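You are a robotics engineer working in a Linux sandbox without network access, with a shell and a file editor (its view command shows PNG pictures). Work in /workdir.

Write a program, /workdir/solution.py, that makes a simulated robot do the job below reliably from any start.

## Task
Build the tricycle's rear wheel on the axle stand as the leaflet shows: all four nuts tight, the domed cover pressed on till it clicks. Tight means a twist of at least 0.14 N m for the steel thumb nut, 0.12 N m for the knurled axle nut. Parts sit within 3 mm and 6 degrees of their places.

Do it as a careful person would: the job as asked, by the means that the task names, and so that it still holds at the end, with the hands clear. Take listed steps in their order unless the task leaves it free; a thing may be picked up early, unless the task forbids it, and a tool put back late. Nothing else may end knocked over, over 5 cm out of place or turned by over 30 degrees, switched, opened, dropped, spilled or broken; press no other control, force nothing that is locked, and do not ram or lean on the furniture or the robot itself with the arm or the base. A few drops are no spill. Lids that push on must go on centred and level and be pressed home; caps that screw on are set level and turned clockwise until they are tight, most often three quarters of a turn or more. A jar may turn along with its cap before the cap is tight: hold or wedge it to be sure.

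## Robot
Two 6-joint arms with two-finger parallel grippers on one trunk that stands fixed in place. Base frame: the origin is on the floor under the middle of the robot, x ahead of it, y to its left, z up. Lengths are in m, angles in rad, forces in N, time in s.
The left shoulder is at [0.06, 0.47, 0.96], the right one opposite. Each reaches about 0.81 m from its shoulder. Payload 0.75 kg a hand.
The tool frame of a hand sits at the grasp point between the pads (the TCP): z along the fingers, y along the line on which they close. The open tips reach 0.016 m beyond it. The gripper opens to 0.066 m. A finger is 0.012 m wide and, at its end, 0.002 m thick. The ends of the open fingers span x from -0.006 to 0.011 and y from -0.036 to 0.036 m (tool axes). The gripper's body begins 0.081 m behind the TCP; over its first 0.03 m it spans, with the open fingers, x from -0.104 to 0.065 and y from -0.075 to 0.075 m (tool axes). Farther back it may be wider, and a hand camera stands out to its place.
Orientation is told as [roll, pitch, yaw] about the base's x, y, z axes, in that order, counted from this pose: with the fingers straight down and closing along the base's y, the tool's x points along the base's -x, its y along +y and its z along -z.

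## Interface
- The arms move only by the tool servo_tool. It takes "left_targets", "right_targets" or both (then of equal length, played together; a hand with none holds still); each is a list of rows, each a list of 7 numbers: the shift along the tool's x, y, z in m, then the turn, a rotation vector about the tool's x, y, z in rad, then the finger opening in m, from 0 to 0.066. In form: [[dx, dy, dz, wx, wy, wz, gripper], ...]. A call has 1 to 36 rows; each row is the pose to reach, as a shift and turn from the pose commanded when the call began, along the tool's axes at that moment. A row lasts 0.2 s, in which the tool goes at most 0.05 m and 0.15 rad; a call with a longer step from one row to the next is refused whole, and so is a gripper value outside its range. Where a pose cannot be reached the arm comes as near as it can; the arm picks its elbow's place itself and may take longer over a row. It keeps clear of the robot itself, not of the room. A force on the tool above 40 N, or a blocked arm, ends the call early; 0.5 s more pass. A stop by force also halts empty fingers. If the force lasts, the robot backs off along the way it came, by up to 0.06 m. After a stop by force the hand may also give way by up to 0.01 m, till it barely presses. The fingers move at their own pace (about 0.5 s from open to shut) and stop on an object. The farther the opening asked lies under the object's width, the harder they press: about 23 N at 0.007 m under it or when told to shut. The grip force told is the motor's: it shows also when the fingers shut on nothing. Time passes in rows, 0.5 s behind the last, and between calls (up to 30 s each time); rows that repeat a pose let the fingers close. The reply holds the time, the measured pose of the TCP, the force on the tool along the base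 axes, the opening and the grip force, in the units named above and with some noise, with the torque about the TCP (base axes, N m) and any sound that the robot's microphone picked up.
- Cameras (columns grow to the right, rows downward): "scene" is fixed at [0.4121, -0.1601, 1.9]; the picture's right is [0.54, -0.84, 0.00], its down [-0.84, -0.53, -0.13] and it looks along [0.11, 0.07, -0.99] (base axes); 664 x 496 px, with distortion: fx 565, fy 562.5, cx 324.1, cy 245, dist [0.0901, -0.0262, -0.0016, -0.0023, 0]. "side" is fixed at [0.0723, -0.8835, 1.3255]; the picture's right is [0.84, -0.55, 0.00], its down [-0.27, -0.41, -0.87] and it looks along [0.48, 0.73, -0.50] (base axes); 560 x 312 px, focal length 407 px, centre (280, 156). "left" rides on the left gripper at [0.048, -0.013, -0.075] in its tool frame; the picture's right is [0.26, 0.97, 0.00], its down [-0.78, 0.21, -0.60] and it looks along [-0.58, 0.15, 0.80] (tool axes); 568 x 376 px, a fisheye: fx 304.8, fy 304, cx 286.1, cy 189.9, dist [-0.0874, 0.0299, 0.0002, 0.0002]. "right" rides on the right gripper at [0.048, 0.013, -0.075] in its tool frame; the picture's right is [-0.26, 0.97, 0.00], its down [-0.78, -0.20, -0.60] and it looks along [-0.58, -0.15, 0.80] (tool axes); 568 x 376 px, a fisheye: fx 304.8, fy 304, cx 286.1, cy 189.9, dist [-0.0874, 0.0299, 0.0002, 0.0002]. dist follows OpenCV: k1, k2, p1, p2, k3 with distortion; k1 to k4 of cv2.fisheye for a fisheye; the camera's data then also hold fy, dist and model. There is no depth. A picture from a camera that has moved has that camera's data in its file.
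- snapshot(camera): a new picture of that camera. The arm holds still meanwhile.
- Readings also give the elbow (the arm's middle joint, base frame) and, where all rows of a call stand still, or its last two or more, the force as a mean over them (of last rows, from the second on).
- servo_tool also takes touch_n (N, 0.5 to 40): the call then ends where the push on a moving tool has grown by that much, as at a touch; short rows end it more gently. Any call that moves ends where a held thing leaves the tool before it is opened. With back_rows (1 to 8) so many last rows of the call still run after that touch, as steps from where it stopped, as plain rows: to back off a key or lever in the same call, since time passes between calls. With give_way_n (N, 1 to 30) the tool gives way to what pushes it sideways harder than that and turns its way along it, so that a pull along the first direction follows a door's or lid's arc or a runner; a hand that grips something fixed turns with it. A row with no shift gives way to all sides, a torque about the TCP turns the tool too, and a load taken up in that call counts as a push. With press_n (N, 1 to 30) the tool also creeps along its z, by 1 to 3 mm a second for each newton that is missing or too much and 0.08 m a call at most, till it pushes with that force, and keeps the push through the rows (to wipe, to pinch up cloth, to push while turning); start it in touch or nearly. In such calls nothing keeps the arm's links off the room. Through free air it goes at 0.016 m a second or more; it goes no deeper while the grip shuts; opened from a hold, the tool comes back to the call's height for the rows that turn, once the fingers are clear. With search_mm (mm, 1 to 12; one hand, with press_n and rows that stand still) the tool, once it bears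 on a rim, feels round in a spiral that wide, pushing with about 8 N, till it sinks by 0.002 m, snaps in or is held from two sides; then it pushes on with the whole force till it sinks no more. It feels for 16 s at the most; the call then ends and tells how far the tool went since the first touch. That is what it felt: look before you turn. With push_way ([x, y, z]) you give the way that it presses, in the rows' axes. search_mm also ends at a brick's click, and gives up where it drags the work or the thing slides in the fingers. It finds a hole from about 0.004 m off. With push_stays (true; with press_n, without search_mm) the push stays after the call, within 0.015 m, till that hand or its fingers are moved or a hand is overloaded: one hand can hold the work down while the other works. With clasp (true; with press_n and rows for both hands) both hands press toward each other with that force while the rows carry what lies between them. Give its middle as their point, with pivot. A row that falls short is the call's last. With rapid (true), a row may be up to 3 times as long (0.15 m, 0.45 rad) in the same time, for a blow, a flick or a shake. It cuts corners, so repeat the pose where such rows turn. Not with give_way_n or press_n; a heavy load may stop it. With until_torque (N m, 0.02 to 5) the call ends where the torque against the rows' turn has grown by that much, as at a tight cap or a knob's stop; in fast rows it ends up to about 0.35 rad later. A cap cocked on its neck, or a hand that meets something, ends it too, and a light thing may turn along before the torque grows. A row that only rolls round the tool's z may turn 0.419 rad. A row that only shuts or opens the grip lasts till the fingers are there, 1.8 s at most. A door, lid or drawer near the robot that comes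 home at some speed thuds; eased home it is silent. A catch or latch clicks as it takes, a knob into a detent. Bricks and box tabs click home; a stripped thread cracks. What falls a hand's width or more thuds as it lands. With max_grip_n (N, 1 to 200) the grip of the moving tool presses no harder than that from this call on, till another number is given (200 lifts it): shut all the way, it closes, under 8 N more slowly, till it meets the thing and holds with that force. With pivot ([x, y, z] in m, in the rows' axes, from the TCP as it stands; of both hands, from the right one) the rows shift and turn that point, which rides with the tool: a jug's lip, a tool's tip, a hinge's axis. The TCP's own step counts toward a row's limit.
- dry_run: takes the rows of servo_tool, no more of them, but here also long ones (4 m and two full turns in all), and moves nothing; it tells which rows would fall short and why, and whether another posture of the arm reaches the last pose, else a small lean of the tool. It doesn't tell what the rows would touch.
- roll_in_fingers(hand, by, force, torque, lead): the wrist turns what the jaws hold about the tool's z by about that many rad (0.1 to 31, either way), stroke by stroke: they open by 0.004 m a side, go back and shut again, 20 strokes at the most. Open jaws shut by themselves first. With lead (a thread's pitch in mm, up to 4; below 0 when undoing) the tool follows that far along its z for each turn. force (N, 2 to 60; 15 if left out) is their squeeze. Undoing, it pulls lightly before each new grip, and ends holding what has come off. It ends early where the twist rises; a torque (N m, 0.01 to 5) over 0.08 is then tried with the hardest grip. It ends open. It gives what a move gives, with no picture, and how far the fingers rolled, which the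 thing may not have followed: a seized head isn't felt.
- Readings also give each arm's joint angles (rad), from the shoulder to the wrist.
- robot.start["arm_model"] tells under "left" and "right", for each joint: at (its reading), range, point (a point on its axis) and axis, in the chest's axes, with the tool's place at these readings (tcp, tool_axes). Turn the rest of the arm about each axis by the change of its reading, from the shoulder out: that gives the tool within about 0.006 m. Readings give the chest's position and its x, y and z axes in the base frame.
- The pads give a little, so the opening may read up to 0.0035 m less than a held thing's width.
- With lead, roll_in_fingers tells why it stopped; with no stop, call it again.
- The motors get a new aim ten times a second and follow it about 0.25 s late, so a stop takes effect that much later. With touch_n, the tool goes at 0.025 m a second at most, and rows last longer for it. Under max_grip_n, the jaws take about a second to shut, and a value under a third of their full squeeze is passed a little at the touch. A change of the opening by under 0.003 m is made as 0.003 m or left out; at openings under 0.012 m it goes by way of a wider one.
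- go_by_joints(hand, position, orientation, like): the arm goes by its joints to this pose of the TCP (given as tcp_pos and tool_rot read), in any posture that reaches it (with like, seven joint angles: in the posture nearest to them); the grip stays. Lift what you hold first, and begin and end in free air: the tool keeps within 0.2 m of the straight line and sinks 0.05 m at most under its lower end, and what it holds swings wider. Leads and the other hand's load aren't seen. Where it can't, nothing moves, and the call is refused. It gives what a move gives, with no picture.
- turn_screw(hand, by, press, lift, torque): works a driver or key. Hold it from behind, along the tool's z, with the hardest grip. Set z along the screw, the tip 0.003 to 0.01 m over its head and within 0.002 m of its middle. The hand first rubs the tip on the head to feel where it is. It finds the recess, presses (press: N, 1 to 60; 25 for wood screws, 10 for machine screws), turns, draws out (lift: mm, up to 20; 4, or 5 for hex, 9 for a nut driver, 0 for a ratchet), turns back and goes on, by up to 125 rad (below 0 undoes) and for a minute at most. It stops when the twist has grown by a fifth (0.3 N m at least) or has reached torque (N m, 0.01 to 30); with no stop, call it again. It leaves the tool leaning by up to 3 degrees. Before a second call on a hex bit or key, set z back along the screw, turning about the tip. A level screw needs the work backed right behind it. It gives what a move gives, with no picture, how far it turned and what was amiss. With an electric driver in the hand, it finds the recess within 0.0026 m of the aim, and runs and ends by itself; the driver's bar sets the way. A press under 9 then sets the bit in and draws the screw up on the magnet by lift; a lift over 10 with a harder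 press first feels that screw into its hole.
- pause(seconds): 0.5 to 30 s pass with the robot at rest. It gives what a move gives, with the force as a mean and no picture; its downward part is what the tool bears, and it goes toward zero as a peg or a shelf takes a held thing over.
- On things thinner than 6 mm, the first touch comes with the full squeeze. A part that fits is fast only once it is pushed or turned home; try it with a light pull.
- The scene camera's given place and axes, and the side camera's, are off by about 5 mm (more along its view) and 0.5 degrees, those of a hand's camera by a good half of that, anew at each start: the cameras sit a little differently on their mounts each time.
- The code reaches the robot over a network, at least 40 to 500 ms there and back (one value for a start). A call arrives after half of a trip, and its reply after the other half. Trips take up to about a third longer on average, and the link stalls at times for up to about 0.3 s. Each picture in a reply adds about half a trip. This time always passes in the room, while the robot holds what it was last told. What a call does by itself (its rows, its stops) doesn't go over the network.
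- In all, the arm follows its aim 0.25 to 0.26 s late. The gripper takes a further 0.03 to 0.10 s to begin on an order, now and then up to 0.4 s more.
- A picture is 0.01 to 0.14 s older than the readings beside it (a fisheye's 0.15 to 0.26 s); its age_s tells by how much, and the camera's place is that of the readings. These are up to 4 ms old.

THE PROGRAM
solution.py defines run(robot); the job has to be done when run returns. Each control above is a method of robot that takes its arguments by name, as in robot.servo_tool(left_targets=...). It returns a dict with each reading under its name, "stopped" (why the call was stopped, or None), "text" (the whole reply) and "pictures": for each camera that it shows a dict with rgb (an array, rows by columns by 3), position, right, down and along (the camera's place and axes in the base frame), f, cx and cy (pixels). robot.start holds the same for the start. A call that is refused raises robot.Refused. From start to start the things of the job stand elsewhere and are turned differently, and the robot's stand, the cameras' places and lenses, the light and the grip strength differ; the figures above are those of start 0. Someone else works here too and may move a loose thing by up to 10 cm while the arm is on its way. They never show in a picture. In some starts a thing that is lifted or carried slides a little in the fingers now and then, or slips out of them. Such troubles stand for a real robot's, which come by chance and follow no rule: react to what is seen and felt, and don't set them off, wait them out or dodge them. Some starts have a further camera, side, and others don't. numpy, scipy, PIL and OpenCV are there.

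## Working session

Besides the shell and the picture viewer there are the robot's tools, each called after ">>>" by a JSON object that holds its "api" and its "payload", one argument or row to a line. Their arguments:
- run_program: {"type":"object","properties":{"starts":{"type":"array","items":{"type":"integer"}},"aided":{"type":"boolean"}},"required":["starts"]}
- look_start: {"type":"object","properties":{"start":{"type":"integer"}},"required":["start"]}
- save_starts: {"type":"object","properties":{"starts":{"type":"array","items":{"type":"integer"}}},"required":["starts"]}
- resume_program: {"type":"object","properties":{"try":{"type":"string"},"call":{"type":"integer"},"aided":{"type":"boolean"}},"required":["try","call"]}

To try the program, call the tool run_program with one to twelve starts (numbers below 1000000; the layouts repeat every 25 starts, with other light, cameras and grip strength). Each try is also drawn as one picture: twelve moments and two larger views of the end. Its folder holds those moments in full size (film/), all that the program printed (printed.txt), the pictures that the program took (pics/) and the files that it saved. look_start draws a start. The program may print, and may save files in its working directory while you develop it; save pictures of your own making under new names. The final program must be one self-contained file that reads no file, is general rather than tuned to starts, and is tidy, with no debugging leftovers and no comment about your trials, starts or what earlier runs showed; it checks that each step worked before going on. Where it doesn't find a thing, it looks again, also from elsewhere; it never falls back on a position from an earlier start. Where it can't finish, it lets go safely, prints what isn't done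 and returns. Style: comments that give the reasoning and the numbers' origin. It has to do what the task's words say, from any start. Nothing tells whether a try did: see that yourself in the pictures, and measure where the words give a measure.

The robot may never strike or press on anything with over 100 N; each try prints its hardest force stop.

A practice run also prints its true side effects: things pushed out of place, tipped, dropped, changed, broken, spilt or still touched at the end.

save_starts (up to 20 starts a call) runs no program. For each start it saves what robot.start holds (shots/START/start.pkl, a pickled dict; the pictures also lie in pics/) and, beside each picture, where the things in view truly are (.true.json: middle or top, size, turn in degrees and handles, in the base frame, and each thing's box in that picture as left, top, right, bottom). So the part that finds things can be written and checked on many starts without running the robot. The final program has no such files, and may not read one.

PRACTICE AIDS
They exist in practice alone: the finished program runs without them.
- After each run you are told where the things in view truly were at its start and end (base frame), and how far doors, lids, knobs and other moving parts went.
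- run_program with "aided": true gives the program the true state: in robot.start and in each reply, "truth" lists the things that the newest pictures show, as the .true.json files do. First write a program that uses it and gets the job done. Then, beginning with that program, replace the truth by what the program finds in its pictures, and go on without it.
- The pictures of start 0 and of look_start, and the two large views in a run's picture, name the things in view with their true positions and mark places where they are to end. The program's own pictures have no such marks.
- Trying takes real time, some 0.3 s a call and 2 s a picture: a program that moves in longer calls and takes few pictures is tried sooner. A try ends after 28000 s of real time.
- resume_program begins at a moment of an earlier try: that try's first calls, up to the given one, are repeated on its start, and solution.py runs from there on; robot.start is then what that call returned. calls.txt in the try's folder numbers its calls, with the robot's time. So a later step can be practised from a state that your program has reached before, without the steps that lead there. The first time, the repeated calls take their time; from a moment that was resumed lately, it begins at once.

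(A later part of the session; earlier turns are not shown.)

```bash
cd /workdir; cat src/g_handle.py
```

```text
# -------------------------------------------------------- taking and passing parts

PINCH = np.array([3.5, 0, 11]) * MM     # in the tool frame: where the toed-in fingertips press
TIP_CORNERS = FINGER[0][:2]
# For each part, in mm: the width that the fingers meet, the best height to pinch it at, and the
# height of what lies under the fingertips there (on the board, on the part or on the wheel).
GRIPS = {kind: np.array(sizes) * MM for kind, sizes in {
    "collar": (21.4, 7, 0), "studded disc": (21.6, 26, 12), "tyre": (19.3, 14, 8),
    "drilled disc": (32.2, 10, 2.7), "thumb nut": (19.8, 15.5, 0), "bush": (26, 15, 10), "washer": (39.2, 3, 0),
    "axle nut": (21, 9, 2), "cover": (38, 10, 2.5)}.items()}
TYRE_WALL = 76.3 * MM       # radius of the middle of the tyre's wall
PLAY = 14 * MM              # the fingers come down this much wider than the part
SPARE = 10 * MM             # and let go of it by this much, where there is less room
CROSSING = 107 * MM         # height over the board at which a part clears the axle
HOVER = 32 * MM             # height over a grasp from which the hand looks and comes down
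SPINS = np.arange(0, 360, 10) * DEG
SLANTS = np.arange(0, 51, 5) * DEG      # far from the shoulder, the fingers have to lean outwards


def grasp(kind, spin, slant, side=1):
    """A part as it sits in the hand, taken with the fingers at `slant` to its axis.

    The tyre is too wide for the hand and is taken by its wall, on the hand's left or right `side`.
    """
    _, height, ledge = GRIPS[kind]
    R = leaning(spin, slant)
    p = -R @ PINCH + (side * TYRE_WALL * R[:, 1] if kind == "tyre" else 0)
    p[2] += max(height, ledge + 0.8 * MM - ((TIP_CORNERS - PINCH) @ R[2]).min())
    return Body(kind, -p @ R, R.T)


def hand_for(held, p, R):
    """The hand's pose that puts what it holds at the pose p, R."""
    R = R @ held.R.T
    return p - R @ held.p, R


def pinched(held):
    """The point on a held part's axis that lies between the fingertips, in the tool frame."""
    return held.p + held.axis * GRIPS[held.kind][1]


def lowest_point(body):
    """Height of the lowest point of a part, however it is turned."""
    _, _, _, outer, z0, z1 = body.shape.tubes.T
    return body.p[2] + (np.minimum(z0 * body.axis[2], z1 * body.axis[2]) - outer * np.sin(body.tilt)).min()


def lowest_tip(p, R, opening):
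    return p[2] + (TIP_CORNERS @ R[2]).min() - abs(R[2, 1]) * opening / 2


class Handler(Bench):
    """Finds parts, picks them up, and passes or turns them until the right hand holds them well."""

    def __init__(self, robot):
        super().__init__(robot)
        # For the part whose turn it is: how many mishaps there were, and the hand's axes in each failed grasp.
        self.setbacks, self.failed = 0, []

    def ease(self, arm, p, R, opening, but=None, rise=HOVER, stretch=False):
        """Up to 1: how well a hand reaches a pose from above and has room there; 0 or less: not at all."""
        reach = (min(arm.slack(p, R, stretch), arm.slack(p + UP * rise, R, stretch)) - 0.015) / 0.3
        if reach <= 0:
            return 0.0
        room = (self.clearance(arm, p, R, opening, but) - 1 * MM) / (4.5 * MM)
        return min(reach, room, 1) * (0.6 + 0.2 * np.cos(arm.solve(p, R)[[3, 5]]).sum())

    def best_seat(self, held, seats):
        """Of the seats (poses in the wheel's frame), the easiest for this hold: (ease, seat)."""
        def ease(seat):
            part = seat.borne_by(self.wheel.p + UP * 2 * MM, self.wheel.R)      # it may slide the last 2 mm
            return self.ease(self.right, *hand_for(held, part.p, part.R), GRIPS[held.kind][0] + SPARE,
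                             rise=CROSSING - seat.p[2])

        return max(((ease(seat), seat) for seat in seats), key=lambda way: way[0])

    def grasps(self, arm, part, slants, stretch=False):
        """The grasps that this arm can take on a part where it lies: (ease, slant, the part in the hand)."""
        opening = GRIPS[part.kind][0] + PLAY
        for slant, spin, side in itertools.product(slants, SPINS, (1, -1) if part.kind == "tyre" else (1,)):
            held = grasp(part.kind, spin, slant, side)
            p, R = hand_for(held, part.p, part.R)
            if R[2, 2] > -0.53 or abs(R[2, 1]) > 0.3:       # from above, and closing about level
                continue
            floor = max(self.floor(p + R @ (PINCH + ACROSS * s * opening / 2)) for s in (1, -1))
            short = max(floor + 0.5 * MM - lowest_tip(p, R, opening), 0)
            if short < 3 * MM:
                held.p = held.p - UP * short @ R
                ease = self.ease(arm, p + UP * short, R, opening, part, stretch=stretch)
                if ease > 0:
                    failures = sum(norm(rotvec(R @ other.T)) < 20 * DEG for other in self.failed)
                    yield ease * (1 - 2 * abs(R[2, 1])) * (1 - short / (6 * MM)) * 0.5 ** failures, slant, held

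    def locate(self, kind):
        """The part of this kind, freshly seen from close by; if it was moved, it is sought again."""
        for attempt in range(6):
            parts = [body for body in self.loose if body.kind == kind]
            if not parts:
                self.survey()
                continue
            part = max(parts, key=lambda body: (self.screened(body.middle), body.merit))
            for distance in (0.12 + RADIUS[kind], 0.25):
                view = self.look_at(self.nearer_arm(part.p), part.middle, distance, attempt + self.setbacks)
                self.loose = [body for body in self.loose if body is not part]
                if view is None:
                    continue
                found = self.recognise(view, part.middle, SMALL if kind in SMALL else (kind,))
                if not found:
                    self.spot_big(view)
                    self.spot_small(view)
                    if sum(body.kind == kind for body in self.loose) >= len(parts):     # it lies elsewhere now
                        break
                    found = self.recognise(view, part.middle, (kind,), least=0.33)
                if found:
                    if found.kind in EITHER_WAY_UP and found.axis @ part.axis < -0.7:   # its top end stays the same
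                        found.p, found.R = found.p + found.axis * HEIGHT[found.kind], found.R * (1, -1, -1)
                    self.note(found)
                    if found.kind == kind and found in self.loose:
                        found.views = [view]
                        return found
        raise Trouble(f"the {kind} is nowhere to be seen")

    def check_grip(self, arm, kind):
        if arm.width < GRIPS[kind][0] - 6 * MM:
            raise Mishap(f"the {kind} is not between the fingers")

    def close_on(self, arm, kind):
        arm.grip(0)
        self.check_grip(arm, kind)

    def let_go(self, arm, kind, rise=HOVER):
        """Take the strain off the arm first, or it would spring and drag things as the fingers open."""
        arm.push(0)
        arm.held = None
        arm.grip(GRIPS[kind][0] + SPARE)
        arm.rise(rise, rest=2)

    def pick(self, arm, part, held, giver=None):
        """Take a part with this grasp, from where it lies or from the other hand."""
        p, R = hand_for(held, part.p, part.R)
        if not giver:
            self.rest(self.other(arm))
        self.failed.append(R)       # until it has worked
        arm.opening = GRIPS[part.kind][0] + PLAY
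        self.cross_to(arm, p + UP * HOVER, R)
        view, trials = self.look(arm), [part.copy(), part.copy()]
        others = self.standing() if giver else self.things(part)
        shifted_to_edges(view, view.edges(), trials[1], 9 * MM, 1 * MM, others)
        for trial, reach in zip(trials, (6, 4)):
            self.refine(trial, [view], part.resting, others, (reach, 4, 3, 2, 1.5))
        seen = max(trials, key=evidence)
        if seen.match < 0.38 or norm(seen.middle - part.middle) > 12 * MM:
            raise Mishap(f"the {part.kind} is not where it was seen")
        if norm(seen.middle - part.middle) < 3 * MM:    # two views fix its height better than one
            self.refine(seen, [view] + part.views, False, others, (2, 1.5), steady=part.resting)
        p = p + seen.middle - part.middle
        arm.settle(p + UP * 12 * MM, R, np.array([1.2, 1.2, 3]) * MM, 4, 0.012)
        arm.settle(p, R, np.array([1, 1, 0.7]) * MM, 6, 0.005)
        self.close_on(arm, part.kind)
        arm.held = held = seen.within(*arm.pose())
        if part.kind != "tyre":     # the fingers centre it
            held.p = held.p - ACROSS * pinched(held)[1]
        if giver:
            self.let_go(giver, part.kind, 0.05)
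            self.rest(giver)
        else:
            self.loose = [body for body in self.loose if body is not part]
            arm.rise(HOVER, rest=2)
        self.check_hold(arm)
        self.failed.pop()

    def check_hold(self, arm):
        """Look, and measure how the part sits in the hand, where it may have slid or swung."""
        view, held = self.look(arm), arm.held
        self.check_grip(arm, held.kind)
        p, R = arm.hand_in(view)
        x, z = np.mgrid[-7:7.1:0.7, -7:7.1:1.0].reshape(2, -1) * MM
        shifts, guesses = np.c_[x, 0 * x, z] @ R.T, []
        rolls = np.arange(-3, 4) * 0.025 if held.kind == "tyre" else [0]    # it hangs out to one side
        for pivot, roll in itertools.product((0, -0.1, 0.1, -0.2, 0.2), rolls):
            trial = held.within(PINCH, np.eye(3)).borne_by(p + R @ PINCH, R @ turn(np.array([roll, pivot, 0])))
            local, _, normal, _ = visible_edges(view, trial, self.standing(), 5)
            if len(local):
                uv = view.project(trial.p + local @ trial.R.T + shifts[:, None])
                score = edge_agreement(view, view.edges(), uv, normal) - 5 * np.hypot(x, z) - 0.2 * abs(pivot)
                guesses.append((score.max(), trial.p + shifts[score.argmax()], trial.R))
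        guesses.sort(key=lambda guess: -guess[0])
        trials = [expect(held.borne_by(p, R), 1.5 * MM, 0.1, 0.03) for _ in range(len(rolls) + 2)]
        for body, guess in zip(trials[1:], guesses):
            _, body.p, body.R = guess
        for body in trials:
            fit([view], [body], (3, 2, 1.5), self.standing())
        # Bright metal mirrors all sorts of edges, so a new pose has to fit better than the old one.
        body = max(trials, key=lambda body: body.match + 0.03 * (body is trials[0]))
        if body.match > 0.4:
            arm.held = body.within(p, R)
        return body

    def screened(self, X):
        """Whether the finished wheel would stand between the hands and these places."""
        return np.linalg.norm(X - self.axle - (0.06, 0, 0), axis=-1) < 0.135

    def free_spots(self, arm, kind):
        """Places on the board, and their merit: nothing lies near, and this hand and the right one reach them."""
        x, y = np.mgrid[-0.12:0.121:0.02, -0.36:0.361:0.02].reshape(2, -1)
        X = self.board.p + np.c_[x, y, 0 * x] @ self.board.R.T
        room = np.min([body.shape.distance((X + UP * 0.008 - body.p) @ body.R) for body in self.standing()]
                      + [np.linalg.norm(X - place, axis=1) - 0.015 for place in self.doubtful()], 0) - RADIUS[kind]
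        own, far = (np.linalg.norm((X - hand.shoulder)[:, :2], axis=1) for hand in (arm, self.right))
        # Up to 0.5 m from its shoulder a hand can lean any way; at 0.62 m it still has some choice.
        reach = np.abs(far - (0.5 if arm is self.right else 0.62)) / 0.2 + np.maximum(own - 0.62, 0) / 0.1
        return X, np.minimum(room / 0.045, 1) - reach - 3 * self.screened(X) - 9 * (room < 0.012) - 9 * (far > 0.7)

    def way_down(self, arm, held):
        """The best way to put a held part on a free spot: merit, and the hand's pose.

        Within 30 degrees of upright, a part rights itself. One that the hand can't turn so far is laid
        on its side, in such a way that leaning fingers can take it from its top.
        """
        spots, merit = self.free_spots(arm, held.kind)
        upright, best = -rotvec(swing(FINGERS_DOWN @ held.axis, UP))[1], (-np.inf, None, None)
        leans = np.clip(wrap(upright + np.array([0, 8, -8, 90, -90]) * DEG), -31 * DEG, 50 * DEG)
        for lean, i, azimuth in itertools.product(dict.fromkeys(leans), np.argsort(-merit)[:10], SPINS[::2]):
            R = leaning(azimuth, lean)
            body = Body(held.kind, R @ held.p, R @ held.R)
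            worth = merit[i] - (2 * body.tilt if body.tilt < 30 * DEG else 1.5 + abs(body.tilt - 90 * DEG))
            if worth + 1 > best[0]:
                if body.tilt >= 30 * DEG:
                    worth -= 2 * (self.right.slack(spots[i] + UP * 0.02, leaning(azimuth_of(-body.axis), 45 * DEG)) < 0.1)
                p = spots[i] - body.middle * (1, 1, 0) - UP * min(lowest_point(body), lowest_tip(np.zeros(3), R, 0))
                ease = self.ease(arm, p, R, GRIPS[held.kind][0] + PLAY)
                if ease > 0 and worth + ease > best[0]:
                    best = (worth + ease, p, R)
        return best

    def set_down(self, arm):
        merit, p, R = self.way_down(arm, arm.held)
        if merit < -5:
            raise Trouble(f"there is no place to put the {arm.held.kind} down")
        self.cross_to(arm, p + UP * 20 * MM, R)
        self.check_hold(arm)
        body = arm.held.borne_by(p, R)
        p = p + UP * (self.board.p[2] - min(lowest_point(body), lowest_tip(p, R, 0)))
        arm.move(p + UP * 5 * MM, R, 0.008, rest=2)
        arm.move(p - UP * 1 * MM, R, 0.004, rest=2, free=False)
        if arm.pose()[0][2] > p[2] + 4 * MM:
            self.strange.append(body.middle)
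            raise Mishap(f"something is in the way of the {body.kind}")
        self.loose += self.held(arm)
        self.let_go(arm, body.kind)

    def hand_over(self, seats):
        """The tyre is too big for any free spot, so it goes from the left hand to the right in the air."""
        left, right = self.arms
        centre, apart = np.array([0.47, 0, self.board.p[2] + 0.13]), 38 * DEG
        self.rest(right)
        for _ in range(2):      # the second time with its sag in the fingers known
            self.cross_to(left, *hand_for(left.held, centre, turn(UP * (-apart - bearing(left.held.R.T)))))
            self.check_hold(left)
        tyre, = self.held(left)
        ways = [grasp("tyre", apart - azimuth_of(tyre.R[:, 0]), slant, -1) for slant in SLANTS[4:]]
        held = max(ways, key=lambda held: min(self.ease(right, *hand_for(held, tyre.p, tyre.R), 0),
                                              self.best_seat(held, seats)[0]))
        self.pick(right, tyre, held, left)

    def choose_grasp(self, part, seats):
        """The arm and its grasp: one that also serves on a seat, else one to stand the part better."""
        seat_ease, ways = {}, []
        for ease, slant, held in self.grasps(self.right, part, SLANTS):
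            # Only the drilled disc's spin in the hand matters on the seat, and the tyre's side.
            key = (slant, held.p[1] > 0.03, bearing(held.R.T) if part.kind == "drilled disc" else 0)
            if key not in seat_ease:
                seat_ease[key] = self.best_seat(held, seats)[0]
            if seat_ease[key] > 0:
                ways.append((min(ease, seat_ease[key]) + 0.2 * ease - 0.3 * slant, self.right, held))
        for stretch in (False, True):
            ways = ways or list(self.first_grasps(part, stretch))
        if not ways:
            raise Mishap(f"neither hand can get at the {part.kind}")
        return max(ways, key=lambda way: way[0])[1:]

    def first_grasps(self, part, stretch):
        """Grasps on a part that is out of the right hand's easy reach, or lies askew: (merit, arm, hold)."""
        for arm in self.arms:
            best, slants = {}, np.arange(-170, 181, 10) * DEG
            if stretch:     # so far out, few slants serve
                slants = np.arange(-180, 180, 2.5) * DEG
            for ease, slant, held in self.grasps(arm, part, slants, stretch):
                if part.kind == "tyre" and arm is self.left and held.p[1] < 0 and slant > 15 * DEG:
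                    yield 9 + ease - abs(slant - 30 * DEG), arm, held       # this way it can be handed over
                best[slant] = max(best.get(slant, (0, None)), (ease, held), key=lambda way: way[0])
            for ease, held in best.values():
                yield ease * (1 + 3 * stretch) + self.way_down(arm, held)[0], arm, held

    def take(self, kind, seats):
        """Get a part into the right hand, held so that it can go on one of the seats; gives that seat."""
        for _ in range(10):
            if self.left.held and kind == "tyre" and self.left.held.p[1] < 0:
                self.hand_over(seats)
            elif self.left.held:
                self.set_down(self.left)
            elif self.right.held:
                ease, seat = self.best_seat(self.right.held, seats)
                if ease > 0:
                    return seat
                self.set_down(self.right)
            else:
                part = self.locate(kind)
                arm, held = self.choose_grasp(part, seats)
                self.pick(arm, part, held)
        raise Trouble(f"no grasp on the {kind} serves to put it on")
```

```bash
cd /workdir; cat src/b_fit.py src/c_shapes.py
```

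```text
# ------------------------------------------------------- pictures and edge fits

class View:
    """One picture with its lens and the present estimate of the camera's pose."""

    def __init__(self, picture, cast=1.0):
        self.rgb = (np.asarray(picture["rgb"]) / cast).astype(np.float32)
        self.smooth = cv2.GaussianBlur(self.rgb, (0, 0), 0.6)
        self.height, self.width = self.rgb.shape[:2]
        self.focal = np.array([picture["f"], picture.get("fy", picture["f"])], float)
        self.centre = np.array([picture["cx"], picture["cy"]], float) - 0.5
        self.dist = np.array(picture.get("dist", np.zeros(5)), float)
        self.fisheye = picture.get("model") == "fisheye"
        axes = np.array([picture["right"], picture["down"], picture["along"]], float).T
        self.R = Rotation.from_matrix(axes).as_matrix()
        self.p = np.array(picture["position"], float)
        self.hidden = np.zeros((self.height, self.width), bool)   # pixels that show the robot
        if self.fisheye:
            # The lens's image circle ends near the corners; beyond it all is black.
            v, u = np.mgrid[:self.height, :self.width]
            self.hidden = np.hypot(u - self.centre[0], v - self.centre[1]) > 0.98 * self.focal[0]
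        self.prior = self.field = None

    def edges(self):
        if self.field is None:
            self.field = edge_map(self, 1.0)
        return self.field

    def project(self, X):
        x, y, z = np.moveaxis((X - self.p) @ self.R, -1, 0)
        k = self.dist
        if self.fisheye:
            r = np.hypot(x, y) + 1e-12
            a = np.arctan2(r, z)
            s = a * a
            gain = a * (1 + s * (k[0] + s * (k[1] + s * (k[2] + s * k[3])))) / r
            return np.stack([x * gain, y * gain], -1) * self.focal + self.centre
        z = np.maximum(z, 1e-3)
        x, y = x / z, y / z
        s = np.minimum(x * x + y * y, 1.5)
        gain = 1 + s * (k[0] + s * (k[1] + s * k[4]))
        return np.stack([x * gain + 2 * k[2] * x * y + k[3] * (s + 2 * x * x),
                         y * gain + k[2] * (s + 2 * y * y) + 2 * k[3] * x * y], -1) * self.focal + self.centre

    def rays(self, uv):
        """Unit directions, in the world, of the pixels uv."""
        K = np.array([[self.focal[0], 0, self.centre[0]], [0, self.focal[1], self.centre[1]], [0, 0, 1]])
        undistort = cv2.fisheye.undistortPoints if self.fisheye else cv2.undistortPoints
        xy = undistort(np.asarray(uv, float).reshape(-1, 1, 2), K, self.dist).reshape(-1, 2)
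        return unit(np.c_[xy, np.ones(len(xy))]) @ self.R.T

    def on_plane(self, uv, z):
        d = self.rays(uv)
        return self.p + d * ((z - self.p[2]) / d[:, 2])[:, None]

    def shows(self, uv, border=3):
        u, v = np.rint(uv[..., 0]).astype(int), np.rint(uv[..., 1]).astype(int)
        inside = (u >= border) & (u < self.width - border) & (v >= border) & (v < self.height - border)
        return inside & ~self.hidden[np.clip(v, 0, self.height - 1), np.clip(u, 0, self.width - 1)]

    def sample(self, uv, image=None):
        image = self.smooth if image is None else image
        flat = uv.reshape(-1, 2).astype(np.float32)
        grid = np.resize(flat, (len(flat) // 1024 + 1, 1024, 2))
        out = cv2.remap(image, grid, None, cv2.INTER_LINEAR, borderMode=cv2.BORDER_REPLICATE)
        return out.reshape((-1,) + image.shape[2:])[:len(flat)].reshape(uv.shape[:-1] + image.shape[2:])


def colour_cast(picture):
    """The tint that a camera gives to grey. The table is the bluest of the large, lit surfaces."""
    rgb = cv2.resize(np.asarray(picture["rgb"]), (64, 48), interpolation=cv2.INTER_AREA).reshape(-1, 3) + 1.0
    rgb = rgb[(rgb.min(1) > 60) & (rgb.max(1) < 235)]
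    warmth = rgb[:, 0] / rgb[:, 2]
    low, high = np.percentile(warmth, (8, 25))
    grey = np.median(rgb[(warmth >= low) & (warmth <= high)], 0)
    return grey / grey.mean()


class Shape:
    """A part's form in its own frame (mm in, m stored): solids that hide, and edges that show.

    tubes: (x, y, inner radius, outer radius, bottom, top); boxes: (low corner, high corner);
    rings: (x, y, radius, height), round edges; walls: (x, y, radius, bottom, top), cylinders whose
    two outlines show; lines: (from, to), straight edges; bends: (radius of the fillet's middle,
    its height, fillet radius, +1 above or -1 below), rounded outer shoulders.
    """

    def __init__(self, tubes=(), boxes=(), rings=(), walls=(), lines=(), bends=()):
        self.tubes = np.array(tubes, float).reshape(-1, 6) * MM
        self.boxes = np.array(boxes, float).reshape(-1, 2, 3) * MM
        self.rings = np.array(rings, float).reshape(-1, 4) * MM
        self.walls = np.array(walls, float).reshape(-1, 5) * MM
        self.lines = np.array(lines, float).reshape(-1, 2, 3) * MM
        self.bends = np.array(bends, float).reshape(-1, 4) * MM

    def joined(self, other, place, central, names=("tubes", "rings", "walls")):
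        """This shape with what of another one, upright at `place`, is centred on the z axis, or is not."""
        x, y, z = place
        shifts = {"tubes": (x, y, 0, 0, z, z), "rings": (x, y, 0, z), "walls": (x, y, 0, z, z)}
        both = copy.copy(self)
        for name in names:
            rows = getattr(other, name) + shifts[name]
            rows = rows[(np.hypot(rows[:, 0], rows[:, 1]) < 1 * MM) == central]
            setattr(both, name, np.vstack([getattr(self, name), rows]))
        return both

    def outline(self, eye, step):
        """Edge points seen from `eye`, `step` radians apart: places, tangents, the edge's number."""
        points, tangents = [], []

        def straight(a, b):
            n = int(np.clip(norm(b - a) / (step * norm((a + b) / 2 - eye)), 2, 120))
            points.append(a + np.outer((np.arange(n) + 0.5) / n, b - a))
            tangents.append(np.tile(unit(b - a), (n, 1)))

        def spokes(centre, r):
            n = int(np.clip(2 * np.pi * r / (step * norm(centre - eye)), 10, 200))
            a = np.arange(n) * 2 * np.pi / n
            return np.c_[np.cos(a), np.sin(a), 0 * a]

        for x, y, r, z in self.rings:
            out = spokes(np.array([x, y, z]), r)
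            points.append((x, y, z) + r * out)
            tangents.append(cross(UP, out))
        for x, y, r, z0, z1 in self.walls:
            to_eye = eye[:2] - (x, y)
            half = np.arccos(min(r / (norm(to_eye) + 1e-9), 1.0))
            for side in (1, -1):
                foot = np.array([x, y, 0]) + r * heading(azimuth_of(to_eye) + side * half)
                straight(*(foot + UP * z for z in (z0, z1)[::side]))
        for a, b in self.lines:
            straight(a, b)
        for r, z, fillet, side in self.bends:
            out = spokes(UP * z, r + fillet)
            sight = eye - (r * out + UP * z)
            facing = unit(np.outer((sight * out).sum(1), -UP) + sight[:, 2:] * out) * np.sign(sight[:, 2:])
            keep = facing[:, 2] * side >= 0     # where the fillet's surface turns away from the eye
            points.append((r * out + UP * z + fillet * facing)[keep])
            tangents.append(cross(facing, unit(sight))[keep])
        number = np.concatenate([np.full(len(p), i) for i, p in enumerate(points)])
        return np.vstack(points), np.vstack(tangents), number

    def blocks(self, X, eye, slack=0.15 * MM):
        """Which sight lines from the points X to `eye` pass through a solid."""
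        d = eye - X
        d[np.abs(d) < 1e-9] = 1e-9
        hit = np.zeros(len(X), bool)
        if len(self.tubes):
            x, y, inner, outer, z0, z1 = (c[:, None] for c in self.tubes.T)
            ox, oy = X[:, 0] - x, X[:, 1] - y
            a, b, c = d[:, 0] ** 2 + d[:, 1] ** 2, ox * d[:, 0] + oy * d[:, 1], ox * ox + oy * oy
            root = np.sqrt(np.maximum(b * b - a * (c - (outer - slack) ** 2), 0))
            ta, tb = (z0 + slack - X[:, 2]) / d[:, 2], (z1 - slack - X[:, 2]) / d[:, 2]
            t0 = np.maximum(np.maximum(np.minimum(ta, tb), (-b - root) / a), 0)
            t1 = np.minimum(np.minimum(np.maximum(ta, tb), (-b + root) / a), 1)
            widest = np.maximum(a * t0 * t0 + 2 * b * t0 + c, a * t1 * t1 + 2 * b * t1 + c)
            hit |= ((t1 > t0) & (widest > (inner + slack) ** 2)).any(0)
        for low, high in self.boxes:
            ta, tb = (low + slack - X) / d, (high - slack - X) / d
            hit |= np.minimum(np.maximum(ta, tb).min(1), 1) > np.maximum(np.minimum(ta, tb).max(1), 0)
        return hit

    def distance(self, X):
        """From the points X to the nearest solid; 0 inside."""
        gaps = [np.linalg.norm(np.maximum(np.maximum(low - X, X - high), 0), axis=1) for low, high in self.boxes]
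        for x, y, inner, outer, z0, z1 in self.tubes:
            r = np.hypot(X[:, 0] - x, X[:, 1] - y)
            gaps.append(np.hypot(r - np.clip(r, inner, outer), X[:, 2] - np.clip(X[:, 2], z0, z1)))
        return np.min(gaps, 0)


class Body:
    """A shape at a pose. `prior` (set by `expect`) frees it in a fit."""

    def __init__(self, kind, p, R=None):
        self.kind, self.shape = kind, SHAPES.get(kind) or Shape()
        self.p = np.array(p, float)
        self.R = np.eye(3) if R is None else np.array(R)
        self.prior, self.resting, self.merit, self.match, self.seen = None, False, 0.0, 1.0, 0
        self.views = []     # the pictures that last showed it from close by

    def copy(self):
        return copy.copy(self)

    def within(self, p, R):
        """This body as seen from the frame at p, R."""
        return Body(self.kind, (self.p - p) @ R, R.T @ self.R)

    def borne_by(self, p, R):
        """Where this body is when the frame that it is given in is at p, R."""
        return Body(self.kind, p + R @ self.p, R @ self.R)

    @property
    def middle(self):
        return self.p + self.axis * HEIGHT[self.kind] / 2

    @property
    def axis(self):
        return self.R[:, 2]

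    @property
    def tilt(self):
        return float(np.arccos(np.clip(self.R[2, 2], -1, 1)))


def expect(thing, shift, tilt, spin=None, axes=np.eye(3)):
    """Free a body or view in the next fit, with these deviations about its present pose."""
    sigma = np.r_[np.broadcast_to(shift, 3), tilt, tilt, tilt if spin is None else spin]
    frame = np.kron(np.eye(2), axes)
    thing.prior = (thing.p.copy(), thing.R.copy(), frame @ np.diag(sigma ** -2.0) @ frame.T)
    return thing


def visible_edges(view, body, others=(), spacing=3.0):
    """The body's edge points that the view shows: own-frame places, pixels, pixel normals, numbers."""
    local, tangent, number = body.shape.outline((view.p - body.p) @ body.R, spacing / view.focal[0])
    X = body.p + local @ body.R.T
    uv = view.project(X)
    keep = np.flatnonzero(view.shows(uv) & ((X - view.p) @ view.R[:, 2] > 0.01))
    for other in [body] + [o for o in others if o is not body]:
        keep = keep[~other.shape.blocks((X[keep] - other.p) @ other.R, (view.p - other.p) @ other.R)]
    along = unit(view.project(X[keep] + 1e-4 * tangent[keep] @ body.R.T) - uv[keep])
    return local[keep], uv[keep], along[:, ::-1] * (1, -1), number[keep]


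def find_edges(view, uv, normal, reach):
    """Along each normal, the offset (px) of the best colour edge within `reach`, and its strength."""
    s = np.arange(-reach - 1.5, reach + 1.51, 0.5)
    line = uv[:, None] + s[None, :, None] * normal[:, None]
    along = (normal[:, ::-1] * (1, -1))[:, None]
    colour = sum(view.sample(line + k * along) for k in (-1.2, 0, 1.2)) / 3
    step = np.linalg.norm(colour[:, 4:] - colour[:, :-4], axis=2) / 2
    # Dark parts have weak edges in absolute terms, so steps count relative to the brightness.
    step /= np.sqrt(colour[:, 2:-2].mean(2) / 100 + 0.25)
    s, middle = s[3:-3], step[:, 1:-1]
    peak = (middle >= step[:, :-2]) & (middle > step[:, 2:]) & view.shows(line[:, 3:-3], 1)
    merit = np.where(peak, middle / (middle + EDGE_STEP), 0) * np.exp(-0.5 * (s / (0.8 * reach)) ** 2)
    i, row = merit.argmax(1), np.arange(len(uv))
    a, b, c = step[row, i], step[row, i + 1], step[row, i + 2]
    offset = s[i] + 0.25 * np.clip((a - c) / np.minimum(a - 2 * b + c, -1e-6), -1, 1)
    return offset, np.where(merit[row, i] > 0, b * b / (b * b + EDGE_STEP ** 2), 0)


EDGE_STEP = 7.0     # colour change per pixel that counts as half an edge; grain gives about 2
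EDGE_SIGMA = 0.8    # px; neighbours err together, so more than the scatter of about 0.3 px


def fit(views, bodies, reaches=(5, 3, 2, 1.5), hiders=()):
    """Move the freed views and bodies until the bodies' edges lie on those of the pictures.

    Each gets `match` (share of the visible outline that lies on an edge), `all_round` (the same
    for the edges of the worst direction) and `seen` (how many points that is of). Each freed thing
    gets `cov`, its 6 x 6 covariance (shift, turn).
    """
    free = [t for t in list(views) + list(bodies) if t.prior is not None]
    slot = {id(t): slice(6 * i, 6 * i + 6) for i, t in enumerate(free)}
    for reach in reaches:
        groups = []
        for view in views:
            for body in bodies:
                local, uv, normal, _ = visible_edges(view, body, list(bodies) + list(hiders))
                if len(uv):
                    offset, strength = find_edges(view, uv, normal, reach)
                    groups.append((view, body, local, uv + normal * offset[:, None], normal, strength))
        for _ in range(3):
            H, g = np.zeros((6 * len(free),) * 2), np.zeros(6 * len(free))
            for t in free:
                p, R, information = t.prior
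                H[slot[id(t)], slot[id(t)]] = information
                g[slot[id(t)]] = information @ np.r_[p - t.p, rotvec(R @ t.R.T)]
            for t in list(views) + list(bodies):
                t.tally = np.zeros((2, 2, 2))
            for view, body, local, target, normal, strength in groups:
                X = body.p + local @ body.R.T
                uv = view.project(X + 1e-5 * np.vstack([np.zeros(3), np.eye(3)])[:, None])
                miss = ((target - uv[0]) * normal).sum(1)
                grad = ((uv[1:] - uv[0]) * normal).sum(2).T / 1e-5
                J = np.zeros((len(X), len(g)))
                for t, sign in ((body, 1), (view, -1)):
                    if t.prior is not None:
                        J[:, slot[id(t)]] = sign * np.c_[grad, cross(X - t.p, grad)]
                    t.tally += [normal.T * (strength / (1 + (miss / 0.9) ** 4)) @ normal, normal.T @ normal]
                weight = strength / (1 + (miss / (0.3 * reach)) ** 2) ** 2 / EDGE_SIGMA ** 2
                H += J.T @ (J * weight[:, None])
                g += J.T @ (weight * miss)
            if not free:
                break
            change = np.linalg.solve(H, g)
            for t in free:
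                t.p = t.p + change[slot[id(t)]][:3]
                t.R = turn(change[slot[id(t)]][3:]) @ t.R
    for t in list(views) + list(bodies):
        found, drawn = t.tally
        t.seen = round(np.trace(drawn))
        t.match = np.trace(found) / max(t.seen, 1)
        t.all_round = np.linalg.eigvals(np.linalg.solve(drawn + np.eye(2), found)).real.min()
    covariance = np.linalg.inv(H)
    for t in free:
        t.cov, t.prior = covariance[slot[id(t)], slot[id(t)]], None


def edge_map(view, blur):
    """Per pixel, how much of an edge is there and which way it runs (as a doubled angle)."""
    gx, gy = (cv2.Sobel(view.smooth, cv2.CV_32F, *order, scale=1 / 8) for order in ((1, 0), (0, 1)))
    xx, yy, xy = (gx * gx).sum(2), (gy * gy).sum(2), (gx * gy).sum(2)
    total = xx + yy + EDGE_STEP ** 2 * (view.smooth.mean(2) / 100 + 0.25)
    field = np.dstack([xx - yy, 2 * xy]) / total[..., None]
    field[view.hidden] = 0
    return cv2.GaussianBlur(field, (0, 0), blur)


def edge_agreement(view, field, uv, normal):
    """For each of many guesses (first axis of uv): how well the edges there run as the model's."""
    doubled = np.stack([normal[..., 0] ** 2 - normal[..., 1] ** 2, 2 * normal[..., 0] * normal[..., 1]], -1)
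    return ((view.sample(uv, field) * doubled).sum(-1) * view.shows(uv, 1)).mean(-1)



# ------------------------------------------------------------------- the parts
# Sizes in mm, measured from close pictures of the parts. Each frame has its origin in the middle
# of the part's underside and z along its axis, the way up that the leaflet shows.

def rim(middle, x, y, z):
    corners = [(middle + x, y, z), (middle - x, y, z), (middle - x, -y, z), (middle + x, -y, z)]
    return list(zip(corners, corners[1:] + corners[:1]))


def sleeve(bore, radius, height, chamfer):
    low, high = chamfer, height - chamfer
    return Shape(tubes=[(0, 0, bore, radius, low, high)], walls=[(0, 0, radius, low, high)],
                 rings=[(0, 0, r, z) for r in (bore, radius) for z in (low, high)])


def stand(x):
    return dict(boxes=[((x - 49.6, -64.8, 0), (x + 49.6, 64.8, 14.6))],
                lines=rim(x, 49.6, 64.8, 14.6) + rim(x, 50, 65, 0),
                tubes=[(x, 0, 0, 13.1, 14, 23.4), (x, 0, 0, 4.8, 22, 81), (x, 0, 0, 2.9, 80, 92.8)],
                rings=[(x, 0, 13.1, 22.6), (x, 0, 2.9, 92.8)], walls=[(x, 0, 4.8, 24, 80), (x, 0, 3.9, 83, 91)])


STUD_CIRCLE = 44.1 * MM
STUDS = [STUD_CIRCLE / MM * heading(a * DEG)[:2] for a in (0, 120, 240)]
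# In the board's frame: the place of the axle, and that of the bare one of the board's two pegs.
AXLE, PEG = np.array([(40, 0, 0), (-110, 290, 0)]) * MM
BOARD = dict(boxes=[((-159.6, -390, -8.5), (159.6, 390, 0))], lines=rim(0, 159.6, 390, 0) + rim(0, 160, 390, -8.5))
SHAPES = {
    "board": Shape(**BOARD),
    "stand": Shape(**stand(0)),
    "fixture": Shape(**{name: BOARD.get(name, []) + rows for name, rows in stand(AXLE[0] / MM).items()}),
    "pegs": Shape(tubes=[(0, 0, 0, 4.2, 0, 13), (0, -60, 0, 4.2, 0, 13)], rings=[(0, 0, 4.2, 13)],
                  walls=[(0, 0, 4.2, 0, 13)]),
    "collar": sleeve(4.9, 10.7, 12, 0.6),
    "studded disc": Shape(
        tubes=[(0, 0, 5, 73.1, 0, 1.3), (0, 0, 5, 65.6, 0, 12), (0, 0, 7, 10.8, 12, 31.4)]
        + [(*s, 0, 1.7, 12, 27.8) for s in STUDS],
        rings=[(0, 0, 73.1, 1.3), (0, 0, 65.6, 12), (0, 0, 10.8, 31.4), (0, 0, 7, 31.4)],
        walls=[(0, 0, 10.8, 13, 31)] + [(*s, 1.8, 13, 27) for s in STUDS]),
    "tyre": Shape(tubes=[(0, 0, 67, 77, 0.9, 20.8), (0, 0, 67, 84, 7, 14)],
                  rings=[(0, 0, 66.6, 20.8), (0, 0, 67, 0.9)],
                  bends=[(79.2, 14.1, 6.7, 1), (79.2, 7, 6.7, -1)]),
    "drilled disc": Shape(
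        tubes=[(0, 0, 63.1, 73.2, 12, 13.5), (0, 0, 63.1, 65.6, 0, 12), (0, 0, 11.3, 65.6, 0, 2.7),
               (0, 0, 11.3, 16.1, 0, 15.7)],
        rings=[(0, 0, 73.2, 13.2), (0, 0, 63.1, 13.5), (0, 0, 16.1, 15.7), (0, 0, 11.3, 15.7)]
        + [(*s, 3.3, 2.7) for s in STUDS]),
    "thumb nut": Shape(
        tubes=[(0, 0, 2.3, 9.9, 11, 18), (0, 0, 2.3, 9.3, 9.2, 20), (0, 0, 2.3, 7, 0, 9.2)],
        rings=[(0, 0, 9.3, 20), (0, 0, 2.3, 20), (0, 0, 9.3, 9.2), (0, 0, 7, 0), (0, 0, 2.3, 0)],
        walls=[(0, 0, 9.9, 11, 18), (0, 0, 7, 0, 9.2)]),
    "bush": Shape(tubes=[(0, 0, 4.9, 13, 10, 18), (0, 0, 4.9, 6.8, 0, 10)],
                  rings=[(0, 0, 13, 18), (0, 0, 4.9, 18), (0, 0, 13, 10), (0, 0, 6.8, 0), (0, 0, 4.9, 0)],
                  walls=[(0, 0, 13, 10, 18), (0, 0, 6.8, 0, 10)]),
    "washer": sleeve(5.55, 19.6, 5.1, 0),
    "axle nut": sleeve(3.7, 10.4, 12, 0.1),
    "cover": Shape(tubes=[(0, 0, 0, 19, 0, 13.8), (0, 0, 0, 14, 13, 19)], walls=[(0, 0, 19, 0, 13.8)],
                   rings=[(0, 0, 19, 0), (0, 0, 19, 13.8)], bends=[(10.4, 12.9, 8.2, 1)]),
    # A finger's three clearest edges, in the tool frame, from the face that grips.
    **{f"finger {s}": Shape(lines=[((7.5, 0, 16.3), (-1, 0, 16.3)),
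                                   ((-1.8, 0.25 * s, 14), (-19.5, 5.15 * s, -35)),
                                   ((9, 3.25 * s, 14), (17, 19.7 * s, -25))]) for s in (1, -1)},
}
RADIUS = {"collar": 10.7, "studded disc": 73.1, "tyre": 86, "drilled disc": 73.2, "thumb nut": 10,
          "bush": 13, "washer": 19.6, "axle nut": 10.6, "cover": 19}
HEIGHT = {"collar": 12, "studded disc": 32, "tyre": 21.5, "drilled disc": 16, "thumb nut": 20,
          "bush": 18, "washer": 5, "axle nut": 12, "cover": 21}
RADIUS, HEIGHT = ({kind: size * MM for kind, size in table.items()} for table in (RADIUS, HEIGHT))
BOARD_HALF, BOARD_THICKNESS = np.array([160, 390]) * MM, 8.5 * MM
PEG_SHOULDER = 8 * MM       # the washer waits on a peg, this far above the board

# The corners of one finger's two convex pieces, blade and root: tool x, y from the gripping face, z.
FINGER = [np.array(piece) * MM for piece in (
    [(8.5, 0, 16.3), (-1, 0, 16.3), (8.5, 2.3, 16.3), (-1, 2.3, 16.3),
     (19.8, 5.4, -38.6), (19.8, 25.4, -38.6), (-20.8, 5.4, -38.6), (-16, 22, -38.6)],
    [(x, y, z) for x, z in ((20, -38.6), (25, -42), (27.5, -50), (25, -58), (19, -62), (19, -80), (-24, -80),
                            (-24, -46), (-20.8, -38.6)) for y in (5.4 - 0.105 * (z + 38.6), 29)])]
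# The gripper's body: its rail, the camera's side and the block opposite (spans from the data sheet).
PALM = np.array([(x, y, z) for z in (-81, -111) for x, half in ((-104, 30), (-65, 30), (-25, 75), (25, 75), (65, 30))
                 for y in np.linspace(-half, half, 7)]
                + [(x, y, -70) for x in (40, 58) for y in (-26, -13, 0, 13, 26)]) * MM


def hand_points(opening):
    """Points all over the fingers and the gripper's body, in the tool frame."""
    blade, root = FINGER
    share = np.linspace(0, 1, 9)[:, None, None]
    finger = np.vstack([(blade[:4] * (1 - share) + blade[[4, 6, 5, 7]] * share).reshape(-1, 3), root])
    finger = finger + ACROSS * opening / 2
    return np.vstack([finger, finger * (1, -1, 1), PALM])
```

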